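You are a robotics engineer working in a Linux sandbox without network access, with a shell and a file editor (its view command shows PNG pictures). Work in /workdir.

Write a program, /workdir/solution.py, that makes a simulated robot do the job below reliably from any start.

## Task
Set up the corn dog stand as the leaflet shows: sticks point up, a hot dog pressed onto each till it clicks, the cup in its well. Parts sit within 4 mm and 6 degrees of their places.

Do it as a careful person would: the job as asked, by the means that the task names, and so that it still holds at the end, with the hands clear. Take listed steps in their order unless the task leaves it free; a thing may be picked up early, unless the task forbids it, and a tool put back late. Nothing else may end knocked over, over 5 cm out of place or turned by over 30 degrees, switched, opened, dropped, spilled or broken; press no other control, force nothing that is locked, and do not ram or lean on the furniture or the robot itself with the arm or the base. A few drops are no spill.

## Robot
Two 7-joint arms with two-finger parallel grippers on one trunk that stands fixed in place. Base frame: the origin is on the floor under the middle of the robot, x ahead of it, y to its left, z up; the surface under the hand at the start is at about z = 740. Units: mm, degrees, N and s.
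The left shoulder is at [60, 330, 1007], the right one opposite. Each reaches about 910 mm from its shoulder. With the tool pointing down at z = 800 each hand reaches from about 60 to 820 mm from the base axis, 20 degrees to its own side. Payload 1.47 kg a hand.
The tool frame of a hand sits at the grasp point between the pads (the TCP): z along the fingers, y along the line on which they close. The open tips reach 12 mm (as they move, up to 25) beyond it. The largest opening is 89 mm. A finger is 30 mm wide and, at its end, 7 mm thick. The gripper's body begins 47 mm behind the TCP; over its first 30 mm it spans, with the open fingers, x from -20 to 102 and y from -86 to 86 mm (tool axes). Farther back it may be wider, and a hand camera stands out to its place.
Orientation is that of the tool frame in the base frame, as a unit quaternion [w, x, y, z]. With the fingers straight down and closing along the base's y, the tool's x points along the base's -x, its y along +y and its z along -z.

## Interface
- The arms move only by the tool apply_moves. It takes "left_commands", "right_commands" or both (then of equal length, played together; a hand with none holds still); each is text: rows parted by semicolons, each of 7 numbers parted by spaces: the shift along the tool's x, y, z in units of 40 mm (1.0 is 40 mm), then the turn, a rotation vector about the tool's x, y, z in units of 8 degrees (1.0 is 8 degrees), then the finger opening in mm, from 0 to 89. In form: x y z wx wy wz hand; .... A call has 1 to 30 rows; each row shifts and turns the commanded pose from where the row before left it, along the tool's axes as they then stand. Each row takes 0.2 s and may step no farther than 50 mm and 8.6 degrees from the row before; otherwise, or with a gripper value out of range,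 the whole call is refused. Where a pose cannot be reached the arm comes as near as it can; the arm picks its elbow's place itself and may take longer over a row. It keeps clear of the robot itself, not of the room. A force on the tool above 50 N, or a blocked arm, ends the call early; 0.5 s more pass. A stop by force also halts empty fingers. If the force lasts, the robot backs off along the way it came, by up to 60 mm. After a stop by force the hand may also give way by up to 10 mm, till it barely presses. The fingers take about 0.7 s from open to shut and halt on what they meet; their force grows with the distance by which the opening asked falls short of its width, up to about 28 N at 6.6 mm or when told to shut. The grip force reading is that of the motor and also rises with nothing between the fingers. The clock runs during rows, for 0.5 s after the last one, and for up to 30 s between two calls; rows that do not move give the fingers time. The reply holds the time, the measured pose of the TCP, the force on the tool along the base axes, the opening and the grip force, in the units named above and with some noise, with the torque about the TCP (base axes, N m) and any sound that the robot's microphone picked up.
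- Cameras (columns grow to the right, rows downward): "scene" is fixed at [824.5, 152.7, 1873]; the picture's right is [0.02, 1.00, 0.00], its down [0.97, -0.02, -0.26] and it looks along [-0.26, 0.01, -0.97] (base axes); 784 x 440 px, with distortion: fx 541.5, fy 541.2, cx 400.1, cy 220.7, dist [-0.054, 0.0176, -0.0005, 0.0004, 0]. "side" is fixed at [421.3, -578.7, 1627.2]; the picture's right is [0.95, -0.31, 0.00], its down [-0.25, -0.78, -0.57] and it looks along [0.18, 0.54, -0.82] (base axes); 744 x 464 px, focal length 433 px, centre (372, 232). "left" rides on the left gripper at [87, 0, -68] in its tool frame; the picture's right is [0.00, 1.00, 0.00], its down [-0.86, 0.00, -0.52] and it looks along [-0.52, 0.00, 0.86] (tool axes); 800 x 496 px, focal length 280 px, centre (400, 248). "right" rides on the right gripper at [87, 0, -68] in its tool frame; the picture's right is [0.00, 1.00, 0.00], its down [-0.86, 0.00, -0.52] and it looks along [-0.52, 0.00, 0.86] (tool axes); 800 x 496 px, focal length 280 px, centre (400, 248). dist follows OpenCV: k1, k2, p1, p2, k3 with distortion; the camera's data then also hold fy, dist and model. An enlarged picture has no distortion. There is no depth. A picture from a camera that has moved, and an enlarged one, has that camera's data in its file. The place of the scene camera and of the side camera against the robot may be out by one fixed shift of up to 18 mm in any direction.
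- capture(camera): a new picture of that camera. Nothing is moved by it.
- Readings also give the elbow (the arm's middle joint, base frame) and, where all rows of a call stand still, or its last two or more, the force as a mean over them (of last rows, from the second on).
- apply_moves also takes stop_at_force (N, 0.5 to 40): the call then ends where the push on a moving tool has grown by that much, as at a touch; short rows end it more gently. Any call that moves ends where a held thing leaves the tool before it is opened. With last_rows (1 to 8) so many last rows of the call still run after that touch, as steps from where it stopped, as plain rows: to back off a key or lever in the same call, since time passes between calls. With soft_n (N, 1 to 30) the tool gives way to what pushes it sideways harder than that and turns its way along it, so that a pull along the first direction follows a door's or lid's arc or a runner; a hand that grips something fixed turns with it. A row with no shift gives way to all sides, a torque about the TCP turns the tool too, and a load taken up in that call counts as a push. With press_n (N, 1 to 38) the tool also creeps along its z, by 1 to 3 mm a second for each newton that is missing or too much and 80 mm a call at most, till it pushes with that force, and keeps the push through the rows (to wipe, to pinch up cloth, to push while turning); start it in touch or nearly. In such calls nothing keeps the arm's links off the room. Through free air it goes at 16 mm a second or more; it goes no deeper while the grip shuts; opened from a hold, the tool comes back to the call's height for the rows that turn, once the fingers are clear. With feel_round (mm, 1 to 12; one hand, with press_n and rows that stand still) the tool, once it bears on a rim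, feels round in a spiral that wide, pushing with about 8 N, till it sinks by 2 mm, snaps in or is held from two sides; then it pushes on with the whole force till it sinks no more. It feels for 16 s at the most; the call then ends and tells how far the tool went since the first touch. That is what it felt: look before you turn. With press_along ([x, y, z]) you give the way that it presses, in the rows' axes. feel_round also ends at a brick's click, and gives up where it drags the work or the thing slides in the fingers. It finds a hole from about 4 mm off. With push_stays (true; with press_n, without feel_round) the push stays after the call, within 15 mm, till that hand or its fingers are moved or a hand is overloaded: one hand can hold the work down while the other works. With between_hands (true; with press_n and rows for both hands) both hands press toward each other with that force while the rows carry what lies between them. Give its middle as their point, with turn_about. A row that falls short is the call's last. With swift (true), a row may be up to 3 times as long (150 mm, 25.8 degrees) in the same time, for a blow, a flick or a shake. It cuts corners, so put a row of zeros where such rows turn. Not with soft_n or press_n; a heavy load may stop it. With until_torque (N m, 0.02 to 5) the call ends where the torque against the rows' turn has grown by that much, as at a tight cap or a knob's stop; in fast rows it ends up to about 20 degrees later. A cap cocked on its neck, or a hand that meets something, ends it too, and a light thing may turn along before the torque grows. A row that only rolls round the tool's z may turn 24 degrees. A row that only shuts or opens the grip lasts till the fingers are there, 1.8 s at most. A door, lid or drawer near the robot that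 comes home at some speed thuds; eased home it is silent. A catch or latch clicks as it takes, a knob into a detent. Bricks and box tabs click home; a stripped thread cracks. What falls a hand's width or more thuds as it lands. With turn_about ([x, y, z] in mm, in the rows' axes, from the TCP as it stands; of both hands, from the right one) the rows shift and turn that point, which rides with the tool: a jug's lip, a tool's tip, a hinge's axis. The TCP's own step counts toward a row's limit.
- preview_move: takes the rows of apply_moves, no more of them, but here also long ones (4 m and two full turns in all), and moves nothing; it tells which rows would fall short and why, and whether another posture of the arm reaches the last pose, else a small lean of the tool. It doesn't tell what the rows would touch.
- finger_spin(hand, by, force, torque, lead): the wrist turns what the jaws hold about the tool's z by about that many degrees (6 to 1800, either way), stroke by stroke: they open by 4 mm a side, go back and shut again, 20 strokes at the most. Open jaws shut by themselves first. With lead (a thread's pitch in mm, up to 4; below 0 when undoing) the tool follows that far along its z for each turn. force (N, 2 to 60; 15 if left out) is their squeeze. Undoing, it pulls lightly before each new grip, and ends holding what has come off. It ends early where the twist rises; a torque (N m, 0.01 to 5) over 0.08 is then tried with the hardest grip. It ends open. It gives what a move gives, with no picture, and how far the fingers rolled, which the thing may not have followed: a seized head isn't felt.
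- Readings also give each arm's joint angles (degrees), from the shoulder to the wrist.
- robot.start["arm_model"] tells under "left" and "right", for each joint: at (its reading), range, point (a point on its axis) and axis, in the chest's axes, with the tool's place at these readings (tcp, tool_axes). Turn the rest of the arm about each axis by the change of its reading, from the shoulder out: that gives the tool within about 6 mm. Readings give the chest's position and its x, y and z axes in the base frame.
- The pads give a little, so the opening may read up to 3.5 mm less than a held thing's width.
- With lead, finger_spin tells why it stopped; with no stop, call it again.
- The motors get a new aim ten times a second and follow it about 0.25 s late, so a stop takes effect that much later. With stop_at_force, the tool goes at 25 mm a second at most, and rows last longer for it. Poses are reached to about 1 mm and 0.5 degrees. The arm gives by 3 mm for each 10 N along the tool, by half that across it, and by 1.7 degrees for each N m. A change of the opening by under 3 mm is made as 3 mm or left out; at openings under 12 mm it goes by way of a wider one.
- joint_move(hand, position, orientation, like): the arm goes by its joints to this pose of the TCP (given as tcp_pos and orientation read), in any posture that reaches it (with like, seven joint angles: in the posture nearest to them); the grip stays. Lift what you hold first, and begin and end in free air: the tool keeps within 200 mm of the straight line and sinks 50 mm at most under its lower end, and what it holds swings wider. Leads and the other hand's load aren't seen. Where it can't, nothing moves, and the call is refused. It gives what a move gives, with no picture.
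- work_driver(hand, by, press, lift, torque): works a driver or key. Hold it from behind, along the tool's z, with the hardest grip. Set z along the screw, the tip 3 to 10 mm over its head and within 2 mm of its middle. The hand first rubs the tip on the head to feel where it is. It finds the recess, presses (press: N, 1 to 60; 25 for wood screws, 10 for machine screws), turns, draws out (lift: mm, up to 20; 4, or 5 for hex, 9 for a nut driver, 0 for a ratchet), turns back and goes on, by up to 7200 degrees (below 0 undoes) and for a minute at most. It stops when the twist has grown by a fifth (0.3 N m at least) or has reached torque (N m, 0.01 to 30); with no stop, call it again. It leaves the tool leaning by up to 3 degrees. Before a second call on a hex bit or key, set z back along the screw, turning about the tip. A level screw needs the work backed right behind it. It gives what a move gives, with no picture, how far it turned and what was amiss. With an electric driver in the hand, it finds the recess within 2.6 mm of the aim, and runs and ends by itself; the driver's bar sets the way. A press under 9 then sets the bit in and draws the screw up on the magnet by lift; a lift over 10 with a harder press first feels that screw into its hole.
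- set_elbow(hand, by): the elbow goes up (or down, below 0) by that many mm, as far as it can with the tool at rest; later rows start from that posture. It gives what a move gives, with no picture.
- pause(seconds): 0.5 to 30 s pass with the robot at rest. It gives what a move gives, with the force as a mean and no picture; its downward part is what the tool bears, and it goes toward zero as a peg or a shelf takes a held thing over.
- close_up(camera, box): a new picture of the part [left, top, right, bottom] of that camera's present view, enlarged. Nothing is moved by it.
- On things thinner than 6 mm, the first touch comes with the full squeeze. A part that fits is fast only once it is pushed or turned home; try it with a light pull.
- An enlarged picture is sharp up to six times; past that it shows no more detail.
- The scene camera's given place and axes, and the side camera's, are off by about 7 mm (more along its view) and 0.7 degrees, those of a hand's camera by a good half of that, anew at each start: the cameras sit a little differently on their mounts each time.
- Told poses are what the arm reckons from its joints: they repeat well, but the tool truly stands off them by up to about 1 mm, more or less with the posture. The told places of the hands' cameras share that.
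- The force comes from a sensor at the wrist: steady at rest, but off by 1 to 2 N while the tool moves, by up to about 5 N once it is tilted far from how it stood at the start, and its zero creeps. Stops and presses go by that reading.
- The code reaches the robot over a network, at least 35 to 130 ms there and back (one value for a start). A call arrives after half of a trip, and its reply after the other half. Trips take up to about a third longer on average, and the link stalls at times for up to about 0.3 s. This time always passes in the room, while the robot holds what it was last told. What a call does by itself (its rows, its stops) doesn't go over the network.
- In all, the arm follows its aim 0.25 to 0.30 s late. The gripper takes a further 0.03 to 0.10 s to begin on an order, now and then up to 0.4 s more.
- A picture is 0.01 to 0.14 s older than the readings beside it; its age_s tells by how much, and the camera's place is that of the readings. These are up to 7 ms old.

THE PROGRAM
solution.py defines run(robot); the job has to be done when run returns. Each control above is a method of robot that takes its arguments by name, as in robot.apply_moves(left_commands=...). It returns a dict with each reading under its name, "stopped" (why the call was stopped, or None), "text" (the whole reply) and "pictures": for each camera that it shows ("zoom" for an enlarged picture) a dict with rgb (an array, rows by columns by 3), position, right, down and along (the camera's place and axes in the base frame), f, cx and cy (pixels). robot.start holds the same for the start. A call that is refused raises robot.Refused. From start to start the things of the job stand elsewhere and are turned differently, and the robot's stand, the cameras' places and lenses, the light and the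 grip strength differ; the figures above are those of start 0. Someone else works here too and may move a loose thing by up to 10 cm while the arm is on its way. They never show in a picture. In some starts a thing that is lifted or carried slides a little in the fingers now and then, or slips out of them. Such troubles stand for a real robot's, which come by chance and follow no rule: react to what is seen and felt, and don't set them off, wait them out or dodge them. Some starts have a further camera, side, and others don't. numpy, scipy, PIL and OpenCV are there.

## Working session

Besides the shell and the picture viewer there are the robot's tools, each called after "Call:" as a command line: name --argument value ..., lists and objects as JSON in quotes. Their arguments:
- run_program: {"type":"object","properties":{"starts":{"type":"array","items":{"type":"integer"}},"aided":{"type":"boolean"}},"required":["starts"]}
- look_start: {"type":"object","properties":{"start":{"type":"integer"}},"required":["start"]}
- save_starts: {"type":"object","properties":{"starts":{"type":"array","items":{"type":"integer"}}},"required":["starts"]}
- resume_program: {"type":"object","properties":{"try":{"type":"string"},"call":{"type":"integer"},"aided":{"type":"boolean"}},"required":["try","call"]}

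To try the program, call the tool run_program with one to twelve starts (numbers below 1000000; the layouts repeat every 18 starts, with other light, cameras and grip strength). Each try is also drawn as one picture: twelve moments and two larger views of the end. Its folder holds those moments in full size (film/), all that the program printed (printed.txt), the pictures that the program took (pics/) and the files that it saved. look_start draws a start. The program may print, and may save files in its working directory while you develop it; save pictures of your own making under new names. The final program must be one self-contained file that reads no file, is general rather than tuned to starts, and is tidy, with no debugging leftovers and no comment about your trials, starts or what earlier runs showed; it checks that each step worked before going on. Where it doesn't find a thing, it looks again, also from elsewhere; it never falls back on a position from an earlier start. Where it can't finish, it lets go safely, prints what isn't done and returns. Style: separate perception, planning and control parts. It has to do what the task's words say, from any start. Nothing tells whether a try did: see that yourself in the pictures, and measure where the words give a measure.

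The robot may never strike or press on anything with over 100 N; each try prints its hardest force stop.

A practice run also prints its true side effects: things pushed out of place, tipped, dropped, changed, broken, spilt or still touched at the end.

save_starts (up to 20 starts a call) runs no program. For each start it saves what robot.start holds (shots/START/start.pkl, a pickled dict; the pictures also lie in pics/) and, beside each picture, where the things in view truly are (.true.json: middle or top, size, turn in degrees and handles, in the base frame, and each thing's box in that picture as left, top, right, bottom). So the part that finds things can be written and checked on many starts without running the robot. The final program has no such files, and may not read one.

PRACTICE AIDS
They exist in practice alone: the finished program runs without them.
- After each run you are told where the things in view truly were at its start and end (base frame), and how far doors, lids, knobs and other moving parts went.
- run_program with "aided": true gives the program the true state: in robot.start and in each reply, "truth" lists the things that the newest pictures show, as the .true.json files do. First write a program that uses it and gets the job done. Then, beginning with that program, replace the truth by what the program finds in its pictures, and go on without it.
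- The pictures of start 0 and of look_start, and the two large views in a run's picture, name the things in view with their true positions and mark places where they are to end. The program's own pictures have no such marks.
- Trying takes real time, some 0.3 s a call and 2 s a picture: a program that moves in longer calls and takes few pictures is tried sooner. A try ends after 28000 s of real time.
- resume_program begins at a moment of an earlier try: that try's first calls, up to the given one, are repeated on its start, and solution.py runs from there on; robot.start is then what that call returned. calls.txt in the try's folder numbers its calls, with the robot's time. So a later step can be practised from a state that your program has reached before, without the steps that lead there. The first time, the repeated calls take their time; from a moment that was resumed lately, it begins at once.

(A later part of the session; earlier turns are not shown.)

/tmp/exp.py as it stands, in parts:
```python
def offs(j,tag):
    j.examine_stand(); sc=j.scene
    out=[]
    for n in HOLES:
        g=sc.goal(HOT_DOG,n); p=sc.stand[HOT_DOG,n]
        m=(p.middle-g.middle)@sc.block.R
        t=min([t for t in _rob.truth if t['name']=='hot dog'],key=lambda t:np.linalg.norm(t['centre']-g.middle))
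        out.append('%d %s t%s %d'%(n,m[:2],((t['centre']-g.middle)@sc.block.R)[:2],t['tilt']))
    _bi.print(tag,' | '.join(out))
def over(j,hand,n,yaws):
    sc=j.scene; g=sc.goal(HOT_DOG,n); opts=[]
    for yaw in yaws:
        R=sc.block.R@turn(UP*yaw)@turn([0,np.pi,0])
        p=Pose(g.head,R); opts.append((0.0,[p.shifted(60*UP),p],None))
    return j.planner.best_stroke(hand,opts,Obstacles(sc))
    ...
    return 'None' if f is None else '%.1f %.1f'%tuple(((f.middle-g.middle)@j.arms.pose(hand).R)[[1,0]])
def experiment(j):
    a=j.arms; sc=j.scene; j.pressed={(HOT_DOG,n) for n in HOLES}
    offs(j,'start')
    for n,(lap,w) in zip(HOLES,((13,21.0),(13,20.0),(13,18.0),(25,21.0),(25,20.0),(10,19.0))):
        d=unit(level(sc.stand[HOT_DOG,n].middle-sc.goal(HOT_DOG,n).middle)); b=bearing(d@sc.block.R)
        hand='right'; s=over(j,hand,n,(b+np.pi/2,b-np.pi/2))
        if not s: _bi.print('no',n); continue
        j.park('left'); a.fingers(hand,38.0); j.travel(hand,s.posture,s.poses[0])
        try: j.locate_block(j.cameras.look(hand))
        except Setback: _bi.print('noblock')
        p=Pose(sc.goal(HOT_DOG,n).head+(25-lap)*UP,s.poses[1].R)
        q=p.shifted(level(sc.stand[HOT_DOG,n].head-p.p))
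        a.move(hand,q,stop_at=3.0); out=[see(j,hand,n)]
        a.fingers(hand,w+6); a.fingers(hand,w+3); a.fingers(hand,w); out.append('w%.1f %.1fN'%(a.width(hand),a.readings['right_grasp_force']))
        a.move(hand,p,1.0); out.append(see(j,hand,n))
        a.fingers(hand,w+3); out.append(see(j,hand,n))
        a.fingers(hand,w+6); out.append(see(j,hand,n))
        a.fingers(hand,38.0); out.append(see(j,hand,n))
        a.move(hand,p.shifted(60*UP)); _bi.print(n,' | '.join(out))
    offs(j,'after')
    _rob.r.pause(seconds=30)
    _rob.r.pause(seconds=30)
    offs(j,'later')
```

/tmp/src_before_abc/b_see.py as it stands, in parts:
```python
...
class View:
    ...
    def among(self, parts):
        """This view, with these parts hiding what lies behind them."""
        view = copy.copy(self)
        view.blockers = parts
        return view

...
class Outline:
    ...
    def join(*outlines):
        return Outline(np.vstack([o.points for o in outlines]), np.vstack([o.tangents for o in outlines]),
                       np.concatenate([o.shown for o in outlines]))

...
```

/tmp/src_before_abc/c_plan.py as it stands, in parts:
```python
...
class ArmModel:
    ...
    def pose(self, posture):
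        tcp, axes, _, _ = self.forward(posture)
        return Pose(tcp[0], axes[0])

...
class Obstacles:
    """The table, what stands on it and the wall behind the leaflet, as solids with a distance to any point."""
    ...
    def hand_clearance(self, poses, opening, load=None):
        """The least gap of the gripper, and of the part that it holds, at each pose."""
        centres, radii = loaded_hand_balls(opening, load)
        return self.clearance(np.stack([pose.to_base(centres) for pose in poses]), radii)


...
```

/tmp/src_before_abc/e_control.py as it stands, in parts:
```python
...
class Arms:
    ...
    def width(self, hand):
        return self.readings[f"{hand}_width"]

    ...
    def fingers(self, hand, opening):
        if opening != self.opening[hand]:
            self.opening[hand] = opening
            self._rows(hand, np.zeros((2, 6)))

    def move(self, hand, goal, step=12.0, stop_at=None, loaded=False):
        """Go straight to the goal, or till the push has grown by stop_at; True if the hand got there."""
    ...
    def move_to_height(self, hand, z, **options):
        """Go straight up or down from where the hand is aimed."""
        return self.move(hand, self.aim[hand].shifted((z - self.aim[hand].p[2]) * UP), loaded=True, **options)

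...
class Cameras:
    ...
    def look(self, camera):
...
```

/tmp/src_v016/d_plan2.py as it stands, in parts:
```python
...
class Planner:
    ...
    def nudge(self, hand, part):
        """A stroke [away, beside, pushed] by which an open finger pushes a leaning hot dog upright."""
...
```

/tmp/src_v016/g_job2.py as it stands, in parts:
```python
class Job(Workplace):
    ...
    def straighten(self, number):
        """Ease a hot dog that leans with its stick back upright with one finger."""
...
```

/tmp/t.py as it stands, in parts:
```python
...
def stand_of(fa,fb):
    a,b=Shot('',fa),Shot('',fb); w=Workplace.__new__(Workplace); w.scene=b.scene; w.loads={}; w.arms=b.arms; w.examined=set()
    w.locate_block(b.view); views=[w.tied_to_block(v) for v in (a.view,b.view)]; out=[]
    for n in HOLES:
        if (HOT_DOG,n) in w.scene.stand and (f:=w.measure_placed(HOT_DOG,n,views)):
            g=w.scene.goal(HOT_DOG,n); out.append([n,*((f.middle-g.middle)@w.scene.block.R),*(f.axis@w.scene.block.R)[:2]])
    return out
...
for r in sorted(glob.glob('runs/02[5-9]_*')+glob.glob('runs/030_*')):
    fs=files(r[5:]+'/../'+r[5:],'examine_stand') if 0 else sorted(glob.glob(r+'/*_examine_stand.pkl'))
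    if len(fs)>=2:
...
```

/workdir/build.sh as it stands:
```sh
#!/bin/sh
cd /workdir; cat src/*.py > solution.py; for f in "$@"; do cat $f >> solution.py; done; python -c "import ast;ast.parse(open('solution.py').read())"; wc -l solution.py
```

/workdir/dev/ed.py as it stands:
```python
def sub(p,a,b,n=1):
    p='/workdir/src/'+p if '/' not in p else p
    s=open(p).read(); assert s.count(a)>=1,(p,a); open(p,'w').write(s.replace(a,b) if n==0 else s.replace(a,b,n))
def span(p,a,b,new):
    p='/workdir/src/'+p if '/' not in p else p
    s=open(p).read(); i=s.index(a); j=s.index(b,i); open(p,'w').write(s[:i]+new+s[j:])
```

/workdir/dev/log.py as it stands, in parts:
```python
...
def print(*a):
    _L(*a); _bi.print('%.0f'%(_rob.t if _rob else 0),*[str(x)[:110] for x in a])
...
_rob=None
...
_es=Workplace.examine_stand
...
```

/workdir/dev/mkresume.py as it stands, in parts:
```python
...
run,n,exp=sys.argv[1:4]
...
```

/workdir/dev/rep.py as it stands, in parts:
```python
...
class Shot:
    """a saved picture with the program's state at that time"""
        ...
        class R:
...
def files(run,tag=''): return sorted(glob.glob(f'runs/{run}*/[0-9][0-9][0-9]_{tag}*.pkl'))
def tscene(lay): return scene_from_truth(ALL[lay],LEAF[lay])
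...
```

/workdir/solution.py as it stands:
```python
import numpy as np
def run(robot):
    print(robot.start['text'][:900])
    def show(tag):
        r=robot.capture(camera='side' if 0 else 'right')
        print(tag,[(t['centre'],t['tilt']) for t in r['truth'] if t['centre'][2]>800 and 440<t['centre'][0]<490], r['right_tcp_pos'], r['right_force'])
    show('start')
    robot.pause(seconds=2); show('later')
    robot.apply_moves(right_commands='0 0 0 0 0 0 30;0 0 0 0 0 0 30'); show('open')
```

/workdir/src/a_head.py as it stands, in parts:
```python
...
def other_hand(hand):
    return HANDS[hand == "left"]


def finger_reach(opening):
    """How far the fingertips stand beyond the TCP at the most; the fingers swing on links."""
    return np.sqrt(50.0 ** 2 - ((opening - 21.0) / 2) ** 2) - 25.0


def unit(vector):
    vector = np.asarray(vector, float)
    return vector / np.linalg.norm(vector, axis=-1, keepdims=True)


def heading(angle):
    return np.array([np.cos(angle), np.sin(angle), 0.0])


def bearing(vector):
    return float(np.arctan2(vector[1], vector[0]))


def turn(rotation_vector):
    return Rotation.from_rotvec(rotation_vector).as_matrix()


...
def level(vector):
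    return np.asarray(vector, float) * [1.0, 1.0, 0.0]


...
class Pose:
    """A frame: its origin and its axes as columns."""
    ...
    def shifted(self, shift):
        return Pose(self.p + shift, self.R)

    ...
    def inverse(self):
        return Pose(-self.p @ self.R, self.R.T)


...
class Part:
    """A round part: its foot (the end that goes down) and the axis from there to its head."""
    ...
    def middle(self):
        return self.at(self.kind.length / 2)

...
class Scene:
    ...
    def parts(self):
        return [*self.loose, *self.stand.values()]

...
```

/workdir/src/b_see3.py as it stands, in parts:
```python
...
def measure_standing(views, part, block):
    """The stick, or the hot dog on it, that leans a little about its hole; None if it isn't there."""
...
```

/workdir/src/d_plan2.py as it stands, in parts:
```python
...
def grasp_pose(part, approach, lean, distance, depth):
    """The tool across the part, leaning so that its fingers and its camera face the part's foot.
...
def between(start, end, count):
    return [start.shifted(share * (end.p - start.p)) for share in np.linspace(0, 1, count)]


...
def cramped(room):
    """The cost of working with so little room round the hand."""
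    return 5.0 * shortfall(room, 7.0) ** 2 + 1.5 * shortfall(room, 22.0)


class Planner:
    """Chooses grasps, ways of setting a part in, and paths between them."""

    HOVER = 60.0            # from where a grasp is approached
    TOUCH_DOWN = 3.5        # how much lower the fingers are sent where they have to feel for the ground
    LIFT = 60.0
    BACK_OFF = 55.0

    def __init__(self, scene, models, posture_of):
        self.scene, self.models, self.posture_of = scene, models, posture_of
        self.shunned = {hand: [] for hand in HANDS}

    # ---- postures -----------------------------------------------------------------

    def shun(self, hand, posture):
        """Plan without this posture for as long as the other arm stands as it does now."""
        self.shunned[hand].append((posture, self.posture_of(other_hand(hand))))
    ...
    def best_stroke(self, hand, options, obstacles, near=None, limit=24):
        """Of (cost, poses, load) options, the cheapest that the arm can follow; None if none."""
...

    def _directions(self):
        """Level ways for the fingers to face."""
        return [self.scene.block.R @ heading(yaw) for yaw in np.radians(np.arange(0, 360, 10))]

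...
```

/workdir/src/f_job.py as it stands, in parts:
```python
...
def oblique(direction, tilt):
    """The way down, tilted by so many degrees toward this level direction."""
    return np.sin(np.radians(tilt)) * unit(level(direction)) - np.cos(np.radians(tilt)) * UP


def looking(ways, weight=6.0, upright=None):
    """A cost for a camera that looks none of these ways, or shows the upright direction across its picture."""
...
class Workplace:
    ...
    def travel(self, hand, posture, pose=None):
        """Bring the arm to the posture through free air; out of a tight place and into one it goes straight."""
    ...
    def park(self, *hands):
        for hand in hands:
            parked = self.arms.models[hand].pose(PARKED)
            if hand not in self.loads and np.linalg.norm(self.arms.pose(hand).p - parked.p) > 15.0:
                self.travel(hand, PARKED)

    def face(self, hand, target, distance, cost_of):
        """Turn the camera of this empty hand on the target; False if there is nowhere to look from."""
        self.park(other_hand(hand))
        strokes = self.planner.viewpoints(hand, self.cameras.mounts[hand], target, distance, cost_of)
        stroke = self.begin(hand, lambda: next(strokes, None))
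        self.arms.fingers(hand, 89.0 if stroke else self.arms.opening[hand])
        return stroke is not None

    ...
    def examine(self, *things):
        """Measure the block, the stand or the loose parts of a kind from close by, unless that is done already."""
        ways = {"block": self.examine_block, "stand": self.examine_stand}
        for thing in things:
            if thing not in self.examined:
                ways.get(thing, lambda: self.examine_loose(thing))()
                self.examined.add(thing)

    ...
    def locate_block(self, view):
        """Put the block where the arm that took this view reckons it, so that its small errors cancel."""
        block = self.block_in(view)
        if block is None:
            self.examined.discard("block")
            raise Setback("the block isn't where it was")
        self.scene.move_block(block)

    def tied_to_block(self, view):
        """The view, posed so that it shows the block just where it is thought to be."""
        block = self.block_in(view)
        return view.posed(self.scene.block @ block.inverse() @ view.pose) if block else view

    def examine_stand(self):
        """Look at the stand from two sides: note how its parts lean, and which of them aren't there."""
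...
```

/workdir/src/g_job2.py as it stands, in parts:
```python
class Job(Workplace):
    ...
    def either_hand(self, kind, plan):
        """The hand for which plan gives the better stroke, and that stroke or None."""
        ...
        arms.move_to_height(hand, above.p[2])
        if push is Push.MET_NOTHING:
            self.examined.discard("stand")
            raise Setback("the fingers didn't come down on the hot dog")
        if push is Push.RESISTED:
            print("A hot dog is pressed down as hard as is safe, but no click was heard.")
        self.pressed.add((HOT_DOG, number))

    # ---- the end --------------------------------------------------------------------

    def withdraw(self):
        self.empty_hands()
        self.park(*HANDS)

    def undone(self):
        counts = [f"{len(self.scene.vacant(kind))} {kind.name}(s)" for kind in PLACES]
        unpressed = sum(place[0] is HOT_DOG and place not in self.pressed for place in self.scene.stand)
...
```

Call:
resume_program --try "025_start110" --call 240 --aided true

```text
start 110: the program crashed; ended at 394 s after 1 calls; force stops 0; side effects: frank is still touched; picture: runs/034_start110/film.png
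truly, at the start (base frame, mm): skewer block middle [531.0, -86.0, 758.0], turned 1.0 degrees; pointed stick middle [415.0, 245.0, 761.0], turned 180.0 degrees; pointed stick middle [458.0, 245.0, 761.0], turned 180.0 degrees; pointed stick middle [501.0, 245.0, 761.0], turned 180.0 degrees; pointed stick middle [544.0, 245.0, 761.0], turned 180.0 degrees; pointed stick middle [587.0, 245.0, 761.0], turned 180.0 degrees; pointed stick middle [630.0, 244.0, 761.0], turned 180.0 degrees; dipping cup middle [705.0, -294.0, 805.0], turned -167.0 degrees; hot dog middle [368.0, -350.0, 760.0], turned -179.0 degrees; hot dog middle [411.0, -351.0, 760.0], turned -179.0 degrees; hot dog middle [454.0, -352.0, 760.0], turned -179.0 degrees; hot dog middle [497.0, -353.0, 760.0], turned -179.0 degrees; hot dog middle [540.0, -354.0, 760.0], turned -179.0 degrees; hot dog middle [583.0, -355.0, 760.0], turned -179.0 degrees; stick rest middle [523.0, 245.0, 751.0], turned -90.0 degrees; ribbed board middle [476.0, -353.0, 750.0], turned -91.0 degrees
truly, at the end (base frame, mm): skewer block middle [531.0, -86.0, 758.0], turned 1.0 degrees; pointed stick middle [606.0, -82.0, 821.0], turned -89.0 degrees; pointed stick middle [561.0, -84.0, 821.0], turned -60.0 degrees; pointed stick middle [513.0, -88.0, 821.0], turned -73.0 degrees; pointed stick middle [466.0, -88.0, 821.0], turned -95.0 degrees; pointed stick middle [421.0, -88.0, 821.0], turned -69.0 degrees; pointed stick middle [376.0, -89.0, 821.0], turned -90.0 degrees; dipping cup middle [705.0, -294.0, 805.0], turned -167.0 degrees; hot dog middle [607.0, -80.0, 895.0], turned 62.0 degrees; hot dog middle [563.0, -82.0, 895.0], turned 61.0 degrees; hot dog middle [512.0, -90.0, 895.0], turned 51.0 degrees;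 hot dog middle [465.0, -89.0, 897.0], turned -18.0 degrees; hot dog middle [540.0, -354.0, 760.0], turned -179.0 degrees; hot dog middle [583.0, -355.0, 760.0], turned -179.0 degrees; stick rest middle [546.0, 109.0, 751.0], turned -43.0 degrees; ribbed board middle [476.0, -353.0, 750.0], turned -91.0 degrees
time: 393.7
left_tcp_pos: [341.6, 620.1, 1071.8]
left_orientation: [0.001, 0.0, 1.0, 0.0]
left_force: [-0.3, 0.0, 0.3]
left_ft_torque: [0.0, -0.04, 0.0]
left_width: 20.1
left_grasp_force: 0.0
left_joint angles: [-42.2, -14.6, -3.2, 114.9, -0.7, 79.6, 134.8]
left_elbow: [41.1, 317.0, 1303.9]
right_tcp_pos: [449.6, -84.0, 916.6]
right_orientation: [0.479, 0.144, 0.862, -0.078]
right_force: [1.2, 0.6, 1.2]
right_ft_torque: [0.13, -0.05, 0.04]
right_width: 20.5
right_grasp_force: 27.7
right_joint angles: [-44.7, 16.3, 100.3, 142.1, -89.0, 69.0, -47.1]
right_elbow: [149.1, -345.0, 1291.1]
right joints allow a turn about the tool's z of: [220.0, -120.0]
chest position: [-0.1, -0.0, 1006.9]
chest axes: [[1.0, 0.0, 0.0], [0.0, 1.0, 0.0], [0.0, 0.0, 1.0]]
Traceback (most recent call last):
  File "solution.py", line 7, in run
    show('start')
    ~~~~^^^^^^^^^
  File "solution.py", line 6, in show
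    print(tag,[(t['centre'],t['tilt']) for t in r['truth'] if t['centre'][2]>800 and 440<t['centre'][0]<490], r['right_tcp_pos'], r['right_force'])
                                                                                                              ~^^^^^^^^^^^^^^^^^
KeyError: 'right_tcp_pos'
```

```bash
cd /workdir; cat > /tmp/t2.py <<'E'
s=open('/tmp/t.py').read(); exec(s[:s.index('res=[]')])
for r in ('025_start110','031','032','033'):
    fs=files(r,'examine_stand'); print(r,np.array(stand_of(*fs[-2:]))[:,3])
E
OMP_NUM_THREADS=1 python /tmp/t2.py
```

```text
025_start110 [1.1 0.9 0.8 0.6 0.6 0.7]
031 [1.3 1.6 2.6 1.4 1.5 1.4]
032 [1.8 0.8 2.5 1.2 1.  1. ]
033 [1.4 1.3 2.3 0.7 0.9 0.9]
```

```bash
cd /workdir; python - <<'E'
s=open('/tmp/exp.py').read()
s=s[:s.index('def experiment')]+'''def carry(j,n,target,lap=15,w=20.0):
    a=j.arms; sc=j.scene
    hand='right'; s=over(j,hand,n,(0,np.pi))
    j.park('left'); a.fingers(hand,32.0); j.travel(hand,s.posture,s.poses[0])
    try: j.locate_block(j.cameras.look(hand))
    except Setback: _bi.print('noblock')
    p=Pose(sc.goal(HOT_DOG,n).head+(25-lap)*UP,s.poses[1].R)
    k=197/149
    q=p.shifted(level(sc.stand[HOT_DOG,n].middle-p.p)*k)
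    a.move(hand,q,stop_at=3.0)
    slip=((a.pose(hand).p-q.p)@p.R[:,0])*p.R[:,0]
    a.fingers(hand,w+3); a.fingers(hand,w); out='w%.1f %.1fN'%(a.width(hand),a.readings['right_grasp_force'])
    goal=p.shifted(k*target+slip)
    a.move(hand,goal,1.0); e=level(a.pose(hand).p-goal.p)
    a.fingers(hand,w+3); a.fingers(hand,32.0)
    a.move(hand,a.pose(hand).shifted(60*UP))
    return out+' aim %.1f'%np.linalg.norm(target+e/k)
def experiment(j):
    a=j.arms; sc=j.scene; j.pressed={(HOT_DOG,n) for n in HOLES}
    rng=np.random.default_rng(0); ns=(0,1,3,4,5)
    offs(j,'start')
    for m in (2.3,2.7,2.0):
        outs=[]
        for n in ns:
            d=unit(level(sc.stand[HOT_DOG,n].middle-sc.goal(HOT_DOG,n).middle))
            outs.append(carry(j,n,-m*d))
        _bi.print(m,outs)
        _rob.r.pause(seconds=10)
        offs(j,'after')
        if m==2.0: break
        for n in ns: carry(j,n,4.4*heading(rng.uniform(0,7)))
        offs(j,'reset')
'''
s=s.replace("out.append('%d %s t%s %d'%(n,m[:2],((t['centre']-g.middle)@sc.block.R)[:2],t['tilt']))","out.append('%s %d'%(m[:2],t['tilt']))")
open('/tmp/exp.py','w').write(s)
E
python dev/mkresume.py 025_start110 77 /tmp/exp.py
```

```text
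2857 solution.py
```

Call:
resume_program --try "025_start110" --call 312 --aided true

```text
start 110: the program ran to its end; ended at 905 s after 262 calls; force stops 0; side effects: none; picture: runs/035_start110/film.png
truly, at the start (base frame, mm): skewer block middle [531.0, -86.0, 758.0], turned 1.0 degrees; pointed stick middle [415.0, 245.0, 761.0], turned 180.0 degrees; pointed stick middle [458.0, 245.0, 761.0], turned 180.0 degrees; pointed stick middle [501.0, 245.0, 761.0], turned 180.0 degrees; pointed stick middle [544.0, 245.0, 761.0], turned 180.0 degrees; pointed stick middle [587.0, 245.0, 761.0], turned 180.0 degrees; pointed stick middle [630.0, 244.0, 761.0], turned 180.0 degrees; dipping cup middle [705.0, -294.0, 805.0], turned -167.0 degrees; hot dog middle [368.0, -350.0, 760.0], turned -179.0 degrees; hot dog middle [411.0, -351.0, 760.0], turned -179.0 degrees; hot dog middle [454.0, -352.0, 760.0], turned -179.0 degrees; hot dog middle [497.0, -353.0, 760.0], turned -179.0 degrees; hot dog middle [540.0, -354.0, 760.0], turned -179.0 degrees; hot dog middle [583.0, -355.0, 760.0], turned -179.0 degrees; stick rest middle [523.0, 245.0, 751.0], turned -90.0 degrees; ribbed board middle [476.0, -353.0, 750.0], turned -91.0 degrees
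truly, at the end (base frame, mm): skewer block middle [531.0, -86.0, 758.0], turned 1.0 degrees; pointed stick middle [604.0, -85.0, 821.0], turned -91.0 degrees; pointed stick middle [562.0, -85.0, 821.0], turned -68.0 degrees; pointed stick middle [516.0, -86.0, 821.0], turned -69.0 degrees; pointed stick middle [466.0, -88.0, 821.0], turned -96.0 degrees; pointed stick middle [421.0, -87.0, 821.0], turned -70.0 degrees; pointed stick middle [374.0, -89.0, 821.0], turned -93.0 degrees; dipping cup middle [668.0, -83.0, 817.0], turned 4.0 degrees; hot dog middle [601.0, -86.0, 895.0], turned 59.0 degrees; hot dog middle [564.0, -85.0, 895.0], turned 54.0 degrees; hot dog middle [518.0, -86.0, 895.0], turned 54.0 degrees; hot dog middle [463.0, -90.0, 897.0], turned -19.0 degrees; hot dog middle [419.0, -86.0, 895.0], turned -39.0 degrees; hot dog middle [373.0, -89.0, 895.0], turned -41.0 degrees; ribbed board middle [476.0, -353.0, 750.0], turned -91.0 degrees; leaflet middle [844.0, 23.0, 873.0], turned -85.0 degrees
510 stand [3.7 3.9 5.5 4.4 4.8 4.5] 13
start [1.2 3.5] 2 | [1.4 3.7] 2 | [-4.5 -3.1] 2 | [-3.1 -3.1] 2 | [3.8 3. ] 2 | [0.7 4.4] 2
2.3 ['w21.7 4.0N aim 2.2', 'w21.7 3.0N aim 1.9', 'w20.9 1.4N aim 1.9', 'w20.9 2.7N aim 2.8', 'w21.3 3.8N aim 2.2']
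595 stand [4.8 3.4 5.2 4.  4.4 1.2] 13
after [-4.8 -0.7] 2 | [-0.4 -3.4] 2 | [-4.7 -2.3] 2 | [-3.5 -2.1] 2 | [-4.4 -0.1] 2 | [-0.2 -1.2] 1
667 stand [5.4 5.  5.8 4.5 4.6 4.7] 13
reset [-4.1 -3.5] 2 | [-3.1  3.9] 2 | [-5.2 -2.6] 2 | [4.4 0.7] 2 | [4.5 1. ] 2 | [-4.2 -2. ] 2
2.7 ['w21.7 3.4N aim 2.8', 'w21.7 2.8N aim 3.0', 'w20.5 1.6N aim 2.5', 'w20.5 1.6N aim 2.9', 'w20.1 25.0N aim 3.3']
750 stand [4.7 4.3 5.4 2.5 2.5 4.6] 13
after [3.9 2.6] 2 | [ 3.8 -2. ] 2 | [-4.7 -2.7] 2 | [-2.4 -0.3] 1 | [-2.5  0.1] 1 | [-4.2 -1.8] 2
820 stand [4.7 4.9 5.6 4.4 5.2 4.7] 13
reset [4.7 0.9] 2 | [-3.4 -3.5] 2 | [-4.9 -2.6] 2 | [-3.2 -3. ] 2 | [-4.8 -2. ] 2 | [-4.3 -1.7] 2
2.0 ['w21.3 3.4N aim 1.9', 'w21.7 3.4N aim 2.3', 'w20.5 1.1N aim 1.8', 'w20.5 2.8N aim 2.3', 'w20.1 24.8N aim 2.5']
904 stand [3.  3.4 5.7 4.5 4.2 4.9] 13
after [-3.  0.] 1 | [-2.5  2.3] 1 | [-5.  -2.8] 2 | [4.5 0.3] 2 | [4.2 0.2] 2 | [-4.6 -1.5] 2
```

```bash
cd /workdir; cp -r src /tmp/src_before_nudge; cat > /tmp/e.py <<'E'
exec(open('dev/ed.py').read())
sub('src/d_plan2.py','''    def _directions(self):
''','''    def nudge(self, hand, hot_dog, goal):
        """A stroke [near, astride, over] by which one finger's pad tips a leaning hot dog a little past its goal."""
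        obstacles, options = Obstacles(self.scene, without=[hot_dog]), []
        top, pad = hot_dog.at(HOT_DOG.length - 15.0), HOT_DOG.opening / 2 - HOT_DOG.radius
        for skew, side, lean in itertools.product(np.radians([0, 12, -12, 24, -24]), (1, -1),
                                                  np.radians([90, 110, 70, 130, 150])):
            way = turn(UP * skew) @ unit(level(goal.head - top))
            axes = grasp_pose(goal, side * np.cross(UP, way), lean, 0.0, 0.0).R
            astride = Pose(top - axes[:, 2] * (finger_reach(HOT_DOG.opening) - 3.0), axes)
            over = astride.shifted(way * (way @ (goal.head - top) + pad + self.OVERSHOOT))
            near = astride.shifted(self.HOVER * UP)
            room = obstacles.hand_clearance([*between(near, astride, 4), over], HOT_DOG.opening).min()
            if room > -3.0:      # a neighbour gives way by that much
                options.append((5.0 * skew ** 2 + (lean - 1.7) ** 2 + cramped(room), [near, astride, over], None))
        return self.best_stroke(hand, options, obstacles)

    def _directions(self):
''')
sub('src/d_plan2.py','''    BACK_OFF = 55.0
''','''    BACK_OFF = 55.0
    OVERSHOOT = 3.3         # how far past the vertical the top of a leaning hot dog is tipped
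''')
E
python /tmp/e.py; cat > /tmp/t.py <<'E'
exec(open('dev/rep.py').read())
s=Shot('025_start110',77); models=s.arms.models
tot=0
for lay in range(18):
    sc=tscene(lay); sc.doubt=0; sc.loose=[p for p in sc.loose if p.kind is CUP]
    for n in HOLES:
        sc.stand[STICK,n]=sc.goal(STICK,n); sc.stand[HOT_DOG,n]=sc.goal(HOT_DOG,n)
    pl=Planner(sc,models,lambda h:PARKED); line=''
    for n in (0,3,5):
        for yaw in np.radians(np.arange(0,360,45)):
            g=sc.goal(HOT_DOG,n); d=sc.block.R@heading(yaw)
            p=Part(HOT_DOG,g.foot+2.4*d,unit(UP+0.035*d)); sc.stand[HOT_DOG,n]=p
            ks=[pl.nudge(h,p,g) for h in ('right','left')]; c=min([k.cost for k in ks if k] or [99])
            line+='-' if c==99 else str(min(int(c),9))
        sc.stand[HOT_DOG,n]=g; line+=' %s '%g.foot[:2].round()
    print(lay,line,flush=True)
E
OMP_NUM_THREADS=1 python /tmp/t.py
```

```text
0 20002001 [465. 130.] 51015101 [599.  94.] 31023201 [687.  71.] 
1 21002001 [676. 186.] 75027501 [716.  54.] 21272115 [743. -34.] 
2 21002001 [376. -89.] 51015101 [514. -86.] 20013101 [606. -85.] 
3 21002001 [549.  86.] 51015101 [478. -32.] 20002100 [ 430. -111.] 
4 21002001 [497. 100.] 51015101 [635. 104.] 71026201 [727. 108.] 
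5 32013102 [701.  66.] 51015101 [564.  83.] 20012100 [473.  94.] 
6 21002001 [488. 106.] 51015101 [505. -31.] 20012000 [ 516. -122.] 
7 21002001 [454.  68.] 51015101 [592.  58.] 31023201 [684.  52.] 
8 21002000 [526. 222.] 51015101 [519.  84.] 20012100 [514.  -8.] 
9 21002000 [ 490. -135.] 51015101 [606. -60.] 21013201 [683. -10.] 
10 21002001 [344. 169.] 51015101 [478. 138.] 20012100 [568. 117.] 
11 20002001 [ 454. -200.] 51015101 [498. -69.] 20012100 [528.  18.] 
12 21002000 [405. -79.] 51015101 [486.  32.] 20012100 [540. 107.] 
13 21002000 [571. 151.] 51015101 [535.  17.] 20012100 [512. -71.] 
14 21002001 [590.  51.] 51015101 [593. -87.] 20012100 [ 594. -179.] 
15 21002101 [ 553. -139.] 51015101 [609. -13.] 20012100 [647.  72.] 
16 21002001 [599. -70.] 51015101 [603.  68.] 20012100 [607. 160.] 
17 21002001 [485.  33.] 51015101 [ 465. -103.] 20012000 [ 453. -194.] 
```

```bash
cd /workdir; cat > /tmp/e.py <<'E'
exec(open('dev/ed.py').read())
span('src/d_plan2.py','''    def nudge(self, hand, hot_dog, goal):''','''    def _directions(self):''','''    def nudge(self, hand, hot_dog, goal, overshoot):
        """A stroke [near, astride, over] by which a finger's pad tips a leaning hot dog's top so far past its goal."""
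        obstacles, options = Obstacles(self.scene, without=[hot_dog]), []
        top, slack = hot_dog.at(HOT_DOG.length - 13.0), self.ASTRIDE / 2 - HOT_DOG.radius
        for skew, side, lean in itertools.product(np.radians([0, 12, -12]), (1, -1), np.radians([90, 110, 70, 130])):
            way = turn(UP * skew) @ unit(level(goal.head - top))
            axes = grasp_pose(goal, side * np.cross(UP, way), lean, 0.0, 0.0).R
            centred = Pose(top - axes[:, 2] * (finger_reach(self.ASTRIDE) - 3.0), axes)
            astride, over = (centred.shifted(way * push) for push in (1.0, way @ (goal.head - top) + slack + overshoot))
            near = astride.shifted(self.HOVER * UP)
            room = obstacles.hand_clearance([*between(near, astride, 4), over], self.ASTRIDE).min()
            if room > -5.0:      # a neighbour gives way by that much
                options.append((5.0 * skew ** 2 + (lean - 1.7) ** 2 - 0.2 * min(room, 3.0), [near, astride, over], None))
        return self.best_stroke(hand, options, obstacles)

''')
sub('src/d_plan2.py','''    OVERSHOOT = 3.3         # how far past the vertical the top of a leaning hot dog is tipped
''','''    ASTRIDE = 26.0          # the opening with which the fingers stand round the top of a hot dog
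''')
sub('src/g_job2.py','''    # ---- the end ---''','''    def straighten(self, number, overshoot):
        """Tip a hot dog gently to the other side: that levers its stick's foot from the hole's wall to its middle."""
        self.examined.discard("stand")
        self.examine("block")
        arms, scene = self.arms, self.scene
        hot_dog, goal, block = scene.stand[HOT_DOG, number], scene.goal(HOT_DOG, number), scene.block
        hand, stroke = self.either_hand(HOT_DOG, lambda hand: self.planner.nudge(hand, hot_dog, goal, overshoot))
        if stroke is None:
            return
        self.park(other_hand(hand))
        arms.fingers(hand, Planner.ASTRIDE)
        self.travel(hand, stroke.posture, stroke.poses[0])
        self.locate_block(self.cameras.look(hand))
        near, astride, over = (scene.block @ block.inverse() @ pose for pose in stroke.poses)
        if arms.move(hand, astride, stop_at=3.0):
            arms.move(hand, over, 0.8, stop_at=3.0)
            self.dbg=(arms.pose(hand).p-over.p)@unit(over.p-astride.p)
            arms.move(hand, over.shifted(1.5 * unit(astride.p - over.p)), 0.8)
        arms.move_to_height(hand, near.p[2])

    # ---- the end ---''')
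E
python /tmp/e.py; cat dev/ed.py; sed -n '/def nudge/,/def _directions/p' src/d_plan2.py | tail -5;  python - <<'E'
s=open('/tmp/exp.py').read()
s=s[:s.index('def experiment')]+'''def experiment(j):
    a=j.arms; sc=j.scene; j.pressed={(HOT_DOG,n) for n in HOLES}
    rng=np.random.default_rng(0); ns=(0,1,3,4,5)
    offs(j,'start')
    for m in (3.3,2.6,3.8,3.3):
        outs=[]
        for n in ns:
            j.dbg=99; j.straighten(n,m); outs.append('%.1f'%((m+j.dbg)*149/196))
        _bi.print(m,outs)
        _rob.r.pause(seconds=10)
        offs(j,'after')
        for n in ns: carry(j,n,4.4*heading(rng.uniform(0,7)))
        offs(j,'reset')
'''
s=s.replace("j.examine_stand(); sc","_es(j); sc")
open('/tmp/exp.py','w').write(s)
E
python dev/mkresume.py 025_start110 77 /tmp/exp.py
```

```text
def sub(p,a,b,n=1):
    p='/workdir/src/'+p if '/' not in p else p
    s=open(p).read(); assert s.count(a)>=1,(p,a); open(p,'w').write(s.replace(a,b) if n==0 else s.replace(a,b,n))
def span(p,a,b,new):
    p='/workdir/src/'+p if '/' not in p else p
    s=open(p).read(); i=s.index(a); j=s.index(b,i); open(p,'w').write(s[:i]+new+s[j:])
            if room > -5.0:      # a neighbour gives way by that much
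                options.append((5.0 * skew ** 2 + (lean - 1.7) ** 2 - 0.2 * min(room, 3.0), [near, astride, over], None))
        return self.best_stroke(hand, options, obstacles)

    def _directions(self):
2891 solution.py
```

Call:
resume_program --try "025_start110" --call 312 --aided true

```text
start 110: the program ran to its end; ended at 1116 s after 359 calls; force stops 0; side effects: none; picture: runs/036_start110/film.png
truly, at the start (base frame, mm): skewer block middle [531.0, -86.0, 758.0], turned 1.0 degrees; pointed stick middle [415.0, 245.0, 761.0], turned 180.0 degrees; pointed stick middle [458.0, 245.0, 761.0], turned 180.0 degrees; pointed stick middle [501.0, 245.0, 761.0], turned 180.0 degrees; pointed stick middle [544.0, 245.0, 761.0], turned 180.0 degrees; pointed stick middle [587.0, 245.0, 761.0], turned 180.0 degrees; pointed stick middle [630.0, 244.0, 761.0], turned 180.0 degrees; dipping cup middle [705.0, -294.0, 805.0], turned -167.0 degrees; hot dog middle [368.0, -350.0, 760.0], turned -179.0 degrees; hot dog middle [411.0, -351.0, 760.0], turned -179.0 degrees; hot dog middle [454.0, -352.0, 760.0], turned -179.0 degrees; hot dog middle [497.0, -353.0, 760.0], turned -179.0 degrees; hot dog middle [540.0, -354.0, 760.0], turned -179.0 degrees; hot dog middle [583.0, -355.0, 760.0], turned -179.0 degrees; stick rest middle [523.0, 245.0, 751.0], turned -90.0 degrees; ribbed board middle [476.0, -353.0, 750.0], turned -91.0 degrees
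truly, at the end (base frame, mm): skewer block middle [531.0, -86.0, 758.0], turned 1.0 degrees; pointed stick middle [605.0, -83.0, 821.0], turned -90.0 degrees; pointed stick middle [559.0, -83.0, 821.0], turned -67.0 degrees; pointed stick middle [512.0, -88.0, 821.0], turned -68.0 degrees; pointed stick middle [466.0, -88.0, 821.0], turned -96.0 degrees; pointed stick middle [424.0, -88.0, 821.0], turned -67.0 degrees; pointed stick middle [376.0, -87.0, 821.0], turned -91.0 degrees; dipping cup middle [668.0, -83.0, 817.0], turned 4.0 degrees; hot dog middle [604.0, -80.0, 895.0], turned 61.0 degrees; hot dog middle [558.0, -81.0, 895.0], turned 54.0 degrees; hot dog middle [510.0, -89.0, 895.0], turned 55.0 degrees; hot dog middle [463.0, -90.0, 897.0], turned -19.0 degrees; hot dog middle [427.0, -87.0, 895.0], turned -36.0 degrees; hot dog middle [375.0, -85.0, 895.0], turned -39.0 degrees; ribbed board middle [476.0, -353.0, 750.0], turned -91.0 degrees; leaflet middle [844.0, 23.0, 873.0], turned -85.0 degrees
start [1.1 3.4] 2 | [1.3 3.6] 2 | [-4.7 -3.1] 2 | [-3.3 -3.1] 2 | [3.6 3.1] 2 | [0.6 4.6] 2
3.3 ['2.6', '2.2', '3.3', '2.5', '2.3']
after [-4.  -3.4] 2 | [-3.3 -2.6] 2 | [-5.  -2.6] 2 | [3.1 2.4] 2 | [-3.7 -0.6] 1 | [-2.4 -2.7] 1
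reset [-4.3 -1.7] 2 | [-2.6  3.9] 2 | [-4.9 -3. ] 2 | [4.3 1.4] 2 | [ 3.9 -0.7] 2 | [-1.1 -4.6] 2
2.6 ['2.5', '2.1', '1.4', '1.8', '1.9']
after [ 4.1 -1.1] 2 | [ 2.2 -2.3] 1 | [-4.9 -2.8] 2 | [-1.3 -1.7] 1 | [-0.4  3.9] 2 | [-0.8  2.1] 1
reset [ 4.9 -1.2] 2 | [-3.9 -3.2] 2 | [-4.7 -2.9] 2 | [ 0.4 -4.4] 2 | [-4.5 -2.2] 2 | [-4.2 -0.6] 2
3.8 ['2.8', '3.4', '3.6', '2.9', '3.1']
after [-2.1  4. ] 2 | [-1.2  5.6] 2 | [-4.6 -1.2] 2 | [-2.5  4.8] 2 | [1.9 4.4] 2 | [2.9 2.7] 1
reset [ 3.8 -3. ] 2 | [4.7 2.3] 2 | [-4.7 -1.6] 2 | [5.2 1.8] 2 | [0.6 4.1] 2 | [ 3.2 -2.4] 2
3.3 ['2.4', '2.8', '2.2', '2.0', '2.7']
after [-1.4  2.9] 2 | [-2.4 -2.7] 2 | [-4.8 -3. ] 2 | [-2.3 -3.1] 2 | [-5.2 -1.6] 2 | [-1.3  3.3] 2
reset [-0.3  4.2] 2 | [4.9 1. ] 2 | [-5.1 -2.9] 2 | [-4.4 -2.3] 2 | [-2.1  4.9] 2 | [-1.6  4. ] 2
```

```bash
cd /workdir; python - <<'E'
s=open('/tmp/exp.py').read()
s=s[:s.index('def experiment')]+'''def wipe(j,n,target,deep=0.7):
    a=j.arms; sc=j.scene
    hand='right'; s=over(j,hand,n,(0,np.pi))
    j.park('left'); a.fingers(hand,0.0); j.travel(hand,s.posture,s.poses[0])
    g=sc.goal(HOT_DOG,n); k=211/149; m0=level(sc.stand[HOT_DOG,n].middle-g.middle)
    p=Pose(g.head+finger_reach(0)*UP+k*m0,s.poses[1].R)
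    a.move(hand,p.shifted(5*UP),stop_at=3.0)
    a.move(hand,p.shifted(-6*UP),1.0,stop_at=3.0)
    t=a.pose(hand); f0=a.readings['right_force'][2]
    goal=t.shifted(k*(target-m0)-deep*UP)
    a.move(hand,goal,1.0); e=level(a.pose(hand).p-goal.p); f1=a.readings['right_force'][2]
    a.move(hand,a.pose(hand).shifted(6*UP),1.0)
    a.move(hand,a.pose(hand).shifted(40*UP))
    return 'dz%.1f F%.1f %.1f aim %s'%(t.p[2]-p.p[2],f0,f1,((target+e/k)@sc.block.R)[:2])
def experiment(j):
    a=j.arms; sc=j.scene; j.pressed={(HOT_DOG,n) for n in HOLES}
    rng=np.random.default_rng(0); ns=(0,1,3,4,5)
    offs(j,'start')
    for m in (2.7,2.3,2.7):
        outs=[]
        for n in ns:
            d=unit(level(sc.stand[HOT_DOG,n].middle-sc.goal(HOT_DOG,n).middle))
            outs.append(wipe(j,n,-m*d))
        _bi.print(m,' | '.join(outs))
        _rob.r.pause(seconds=10)
        offs(j,'after')
        for n in ns: wipe(j,n,4.4*heading(rng.uniform(0,7)))
        offs(j,'reset')
'''
open('/tmp/exp.py','w').write(s)
E
python dev/mkresume.py 025_start110 77 /tmp/exp.py
```

```text
2906 solution.py
```

Call:
resume_program --try "025_start110" --call 312 --aided true

```text
start 110: the program ran to its end; ended at 946 s after 223 calls; force stops 0; side effects: none; picture: runs/037_start110/film.png
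truly, at the start (base frame, mm): skewer block middle [531.0, -86.0, 758.0], turned 1.0 degrees; pointed stick middle [415.0, 245.0, 761.0], turned 180.0 degrees; pointed stick middle [458.0, 245.0, 761.0], turned 180.0 degrees; pointed stick middle [501.0, 245.0, 761.0], turned 180.0 degrees; pointed stick middle [544.0, 245.0, 761.0], turned 180.0 degrees; pointed stick middle [587.0, 245.0, 761.0], turned 180.0 degrees; pointed stick middle [630.0, 244.0, 761.0], turned 180.0 degrees; dipping cup middle [705.0, -294.0, 805.0], turned -167.0 degrees; hot dog middle [368.0, -350.0, 760.0], turned -179.0 degrees; hot dog middle [411.0, -351.0, 760.0], turned -179.0 degrees; hot dog middle [454.0, -352.0, 760.0], turned -179.0 degrees; hot dog middle [497.0, -353.0, 760.0], turned -179.0 degrees; hot dog middle [540.0, -354.0, 760.0], turned -179.0 degrees; hot dog middle [583.0, -355.0, 760.0], turned -179.0 degrees; stick rest middle [523.0, 245.0, 751.0], turned -90.0 degrees; ribbed board middle [476.0, -353.0, 750.0], turned -91.0 degrees
truly, at the end (base frame, mm): skewer block middle [531.0, -86.0, 758.0], turned 1.0 degrees; pointed stick middle [606.0, -85.0, 821.0], turned -88.0 degrees; pointed stick middle [562.0, -85.0, 821.0], turned -62.0 degrees; pointed stick middle [516.0, -86.0, 821.0], turned -73.0 degrees; pointed stick middle [466.0, -88.0, 821.0], turned -96.0 degrees; pointed stick middle [424.0, -87.0, 821.0], turned -67.0 degrees; pointed stick middle [374.0, -91.0, 821.0], turned -91.0 degrees; dipping cup middle [668.0, -83.0, 817.0], turned 4.0 degrees; hot dog middle [607.0, -87.0, 895.0], turned 63.0 degrees; hot dog middle [564.0, -85.0, 895.0], turned 60.0 degrees; hot dog middle [518.0, -86.0, 895.0], turned 51.0 degrees; hot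 dog middle [463.0, -90.0, 897.0], turned -19.0 degrees; hot dog middle [426.0, -86.0, 895.0], turned -36.0 degrees; hot dog middle [372.0, -92.0, 895.0], turned -39.0 degrees; ribbed board middle [476.0, -353.0, 750.0], turned -91.0 degrees; leaflet middle [844.0, 23.0, 873.0], turned -85.0 degrees
start [1.  3.4] 2 | [1.1 3.8] 2 | [-4.9 -3. ] 2 | [-3.5 -3. ] 2 | [3.4 3.3] 2 | [0.4 4.8] 2
2.7 dz0.8 F1.2 3.2 aim [-1.3 -2.8] | dz0.9 F1.6 2.8 aim [-1.5 -2.6] | dz0.7 F1.3 3.1 aim [2.1 1.5] | dz0.9 F1.3 2.9 aim [-2.3 -2.7] | dz0.8 F1.7 2.8 aim [-0.7 -3.3]
after [-3.1  2.6] 2 | [-4.  -2.9] 2 | [-4.9 -2.7] 2 | [2.  3.4] 2 | [-2.5 -2.3] 1 | [-1.5 -2.4] 1
reset [-3.9 -2.3] 2 | [-2.4  3.7] 2 | [-4.7 -3.1] 2 | [3.6 3. ] 2 | [ 0.6 -4.8] 2 | [-1.2 -4.6] 2
2.3 dz0.2 F1.2 3.1 aim [1.6 0.9] | dz0.3 F0.9 2.8 aim [ 1.1 -1.7] | dz0.2 F1.4 2.9 aim [-2.7 -1.2] | dz0.2 F0.9 3.1 aim [-0.9  2.2] | dz0.4 F1.1 2.9 aim [0.1 2.2]
after [-3.3 -4. ] 2 | [-4.5 -0.8] 2 | [-4.8 -2.9] 2 | [-3.6  0.6] 2 | [-2.1  2.1] 1 | [-2.7  3. ] 2
reset [3.8 2.5] 2 | [-4.4 -2.9] 2 | [-4.8 -2.8] 2 | [-2.6 -3.4] 2 | [-4.7 -0.5] 2 | [3.2 1.1] 1
2.7 dz0.5 F1.2 2.7 aim [-2.2 -2.1] | dz0.6 F1.3 2.9 aim [1.7 1.5] | dz0.5 F1.0 2.9 aim [1.3 2.6] | dz0.6 F1.5 2.9 aim [2.8 0.5] | dz0.4 F0.9 2.9 aim [-2.4 -0.3]
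after [-4.8 -0.4] 2 | [2.5 3. ] 2 | [-5.  -3.1] 2 | [-1.5  4. ] 2 | [3.2 0.3] 1 | [-2.8  2. ] 1
reset [-4.  -3.5] 2 | [4.4 2.2] 2 | [-5.2 -2.9] 2 | [4.6 0.6] 2 | [4.4 0.8] 2 | [ 1.2 -2.2] 1
```

```bash
cd /workdir; python - <<'E'
s=open('/tmp/exp.py').read()
s=s[:s.index('def experiment')]+'''def vee(j,n,rho,gap=15.0,lap=17.0,look=False):
    a=j.arms; sc=j.scene; hand='right'
    g=sc.goal(HOT_DOG,n); k=(211-lap+3)/149; m0=level(sc.stand[HOT_DOG,n].middle-g.middle)
    way=-unit(m0); b=bearing(way@sc.block.R); 
    ba=np.sign(b)*np.clip(abs(b),np.radians(55),np.radians(125))
    axis=sc.block.R@heading(ba)
    s=over(j,hand,n,(ba,ba+np.pi))
    j.park('left'); a.fingers(hand,gap); j.travel(hand,s.posture,s.poses[0])
    j.locate_block(j.cameras.look(hand)); g=sc.goal(HOT_DOG,n)
    back=15+np.sqrt(10.8**2-(a.width(hand)/2)**2)
    p=Pose(g.head+(finger_reach(gap)-lap)*UP-back*axis,s.poses[1].R)
    q=p.shifted(k*m0-3*axis)
    a.move(hand,q.shifted(30*UP)); a.move(hand,q,stop_at=3.0)
    a.move(hand,p.shifted(k*m0),1.0)
    goal=p.shifted(k*rho*way)
    a.move(hand,goal,0.8); e=level(a.pose(hand).p-goal.p); f=a.readings['right_force']
    a.move(hand,goal.shifted(-3*axis),1.0)
    a.move(hand,a.pose(hand).shifted(40*UP))
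    return 'skew%.0f aim %s'%(np.degrees(b-ba),((rho*way+e/k)@sc.block.R)[:2])
def experiment(j):
    a=j.arms; sc=j.scene; j.pressed={(HOT_DOG,n) for n in HOLES}
    rng=np.random.default_rng(0); ns=(0,1,3,4,5)
    offs(j,'start')
    for m in (2.7,4.5,2.7,4.5,2.3):
        outs=[vee(j,n,m) for n in ns]
        _bi.print(m,' | '.join(outs))
        _rob.r.pause(seconds=5)
        offs(j,'after')
'''
open('/tmp/exp.py','w').write(s)
E
python dev/mkresume.py 025_start110 77 /tmp/exp.py
```

```text
2920 solution.py
```

Call:
resume_program --try "025_start110" --call 312 --aided true

```text
start 110: the program ran to its end; ended at 902 s after 245 calls; force stops 0; side effects: none; picture: runs/038_start110/film.png
truly, at the start (base frame, mm): skewer block middle [531.0, -86.0, 758.0], turned 1.0 degrees; pointed stick middle [415.0, 245.0, 761.0], turned 180.0 degrees; pointed stick middle [458.0, 245.0, 761.0], turned 180.0 degrees; pointed stick middle [501.0, 245.0, 761.0], turned 180.0 degrees; pointed stick middle [544.0, 245.0, 761.0], turned 180.0 degrees; pointed stick middle [587.0, 245.0, 761.0], turned 180.0 degrees; pointed stick middle [630.0, 244.0, 761.0], turned 180.0 degrees; dipping cup middle [705.0, -294.0, 805.0], turned -167.0 degrees; hot dog middle [368.0, -350.0, 760.0], turned -179.0 degrees; hot dog middle [411.0, -351.0, 760.0], turned -179.0 degrees; hot dog middle [454.0, -352.0, 760.0], turned -179.0 degrees; hot dog middle [497.0, -353.0, 760.0], turned -179.0 degrees; hot dog middle [540.0, -354.0, 760.0], turned -179.0 degrees; hot dog middle [583.0, -355.0, 760.0], turned -179.0 degrees; stick rest middle [523.0, 245.0, 751.0], turned -90.0 degrees; ribbed board middle [476.0, -353.0, 750.0], turned -91.0 degrees
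truly, at the end (base frame, mm): skewer block middle [531.0, -86.0, 758.0], turned 1.0 degrees; pointed stick middle [606.0, -85.0, 821.0], turned -91.0 degrees; pointed stick middle [559.0, -86.0, 821.0], turned -63.0 degrees; pointed stick middle [515.0, -85.0, 821.0], turned -72.0 degrees; pointed stick middle [466.0, -88.0, 821.0], turned -96.0 degrees; pointed stick middle [422.0, -86.0, 821.0], turned -68.0 degrees; pointed stick middle [376.0, -87.0, 821.0], turned -90.0 degrees; dipping cup middle [668.0, -83.0, 817.0], turned 4.0 degrees; hot dog middle [606.0, -86.0, 895.0], turned 60.0 degrees; hot dog middle [559.0, -86.0, 895.0], turned 59.0 degrees; hot dog middle [516.0, -84.0, 895.0], turned 52.0 degrees; hot dog middle [463.0, -90.0, 897.0], turned -19.0 degrees; hot dog middle [422.0, -84.0, 895.0], turned -37.0 degrees; hot dog middle [375.0, -85.0, 895.0], turned -39.0 degrees; ribbed board middle [476.0, -353.0, 750.0], turned -91.0 degrees; leaflet middle [844.0, 23.0, 873.0], turned -85.0 degrees
start [1.2 3.3] 2 | [1.4 3.5] 2 | [-4.5 -3.3] 2 | [-3.2 -3.3] 2 | [3.6 2.8] 2 | [0.5 4.3] 2
2.7 skew0 aim [-0.9 -2.6] | skew0 aim [-0.6 -2.5] | skew-9 aim [2.5 1.9] | skew-17 aim [-2.6 -2.5] | skew0 aim [-0.1 -2.4]
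after [-3.2 -3.7] 2 | [-2.7 -3.4] 2 | [-4.6 -2.8] 2 | [3.  2.5] 2 | [-3.7 -2.9] 2 | [-0.6 -2.2] 1
4.5 skew-6 aim [2.8 4.1] | skew-3 aim [2.4 3.5] | skew-15 aim [-3.6 -3.4] | skew-17 aim [2.9 2.9] | skew0 aim [0.7 3.4]
after [3.6 3. ] 2 | [3.7 3.2] 2 | [-4.5 -1.4] 2 | [-3.3 -2.4] 2 | [3.5 4. ] 2 | [-0.3  5.4] 2
2.7 skew-15 aim [-2.2 -1.4] | skew-14 aim [-1.8 -1.5] | skew-19 aim [2.6 1.5] | skew-6 aim [-1.9 -2.3] | skew0 aim [-0.1 -3.1]
after [-4.3  0.3] 2 | [-3.2  0.4] 1 | [-4.4 -1.9] 2 | [4.8 0.9] 2 | [-1.9 -1.6] 1 | [ 0.  -2.5] 1
4.5 skew51 aim [ 4.1 -0.7] | skew47 aim [ 4.7 -0.1] | skew-44 aim [-4.3 -0. ] | skew-15 aim [4.2 3.5] | skew0 aim [0.5 4.8]
after [ 0.4 -4.7] 2 | [ 1.4 -5.3] 2 | [-4.4 -2.2] 2 | [-3.2 -2.8] 2 | [4.3 3. ] 2 | [-0.5  5. ] 2
2.3 skew0 aim [-0.5  1.9] | skew0 aim [-0.3  2.2] | skew-14 aim [1.7 1.7] | skew-20 aim [-1.2 -1.1] | skew0 aim [ 0.1 -2.9]
after [0.1 4.3] 2 | [0.4 3.9] 2 | [-4.4 -1.7] 2 | [2.6 3. ] 1 | [-0.2  0.3] 0 | [ 0.8 -1.4] 1
```

```bash
cd /workdir; python - <<'E'
s=open('/tmp/exp.py').read()
s=s[:s.index('def experiment')]+'''def both(j,n):
    sc=j.scene; g=sc.goal(HOT_DOG,n)
    vs=[j.tied_to_block(j.cameras.look(h)) for h in HANDS]
    vs=[v.among([p for p in sc.parts() if p is not sc.stand[HOT_DOG,n] and p is not sc.stand[STICK,n]]) for v in vs]
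    f=measure_standing(vs,g,sc.block)
    if f: sc.stand[HOT_DOG,n]=f
    return None if f is None else ((f.middle-g.middle)@sc.block.R)[:2]
def experiment(j):
    a=j.arms; sc=j.scene; j.pressed={(HOT_DOG,n) for n in HOLES}
    offs(j,'start'); n=0; hand='right'; gap=15.0; lap=17.0
    j.face('left',sc.goal(HOT_DOG,n).foot,260.0,looking([oblique(np.array([1.0,-0.9,0]),70)]))
    for rnd in range(2):
        g=sc.goal(HOT_DOG,n); k=(211-lap+3)/149; m0=level(sc.stand[HOT_DOG,n].middle-g.middle)
        way=-unit(m0); b=bearing(way@sc.block.R); ba=np.sign(b)*np.clip(abs(b),np.radians(55),np.radians(125)); axis=sc.block.R@heading(ba)
        s=over(j,hand,n,(ba,ba+np.pi))
        a.fingers(hand,gap); j.travel(hand,s.posture,s.poses[0])
        j.locate_block(j.cameras.look(hand)); g=sc.goal(HOT_DOG,n)
        back=15+np.sqrt(10.8**2-(a.width(hand)/2)**2)
        p=Pose(g.head+(finger_reach(gap)-lap)*UP-back*axis,s.poses[1].R)
        q=p.shifted(k*m0-3*axis)
        a.move(hand,q.shifted(30*UP)); a.move(hand,q,stop_at=3.0)
        for m in (-7,-4,-2.5,-1,0,0.7,1.4,2.1,2.8,1.5,0,-4):
            a.move(hand,p.shifted(k*m*way),0.8)
            _bi.print(m,(level(a.pose(hand).p-p.p)@sc.block.R/k)[:2],both(j,n),np.array(a.readings['right_force']))
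        a.move(hand,a.pose(hand).shifted(60*UP)); _bi.print('up',both(j,n))
'''
open('/tmp/exp.py','w').write(s)
E
python dev/mkresume.py 025_start110 77 /tmp/exp.py
```

```text
2936 solution.py
```

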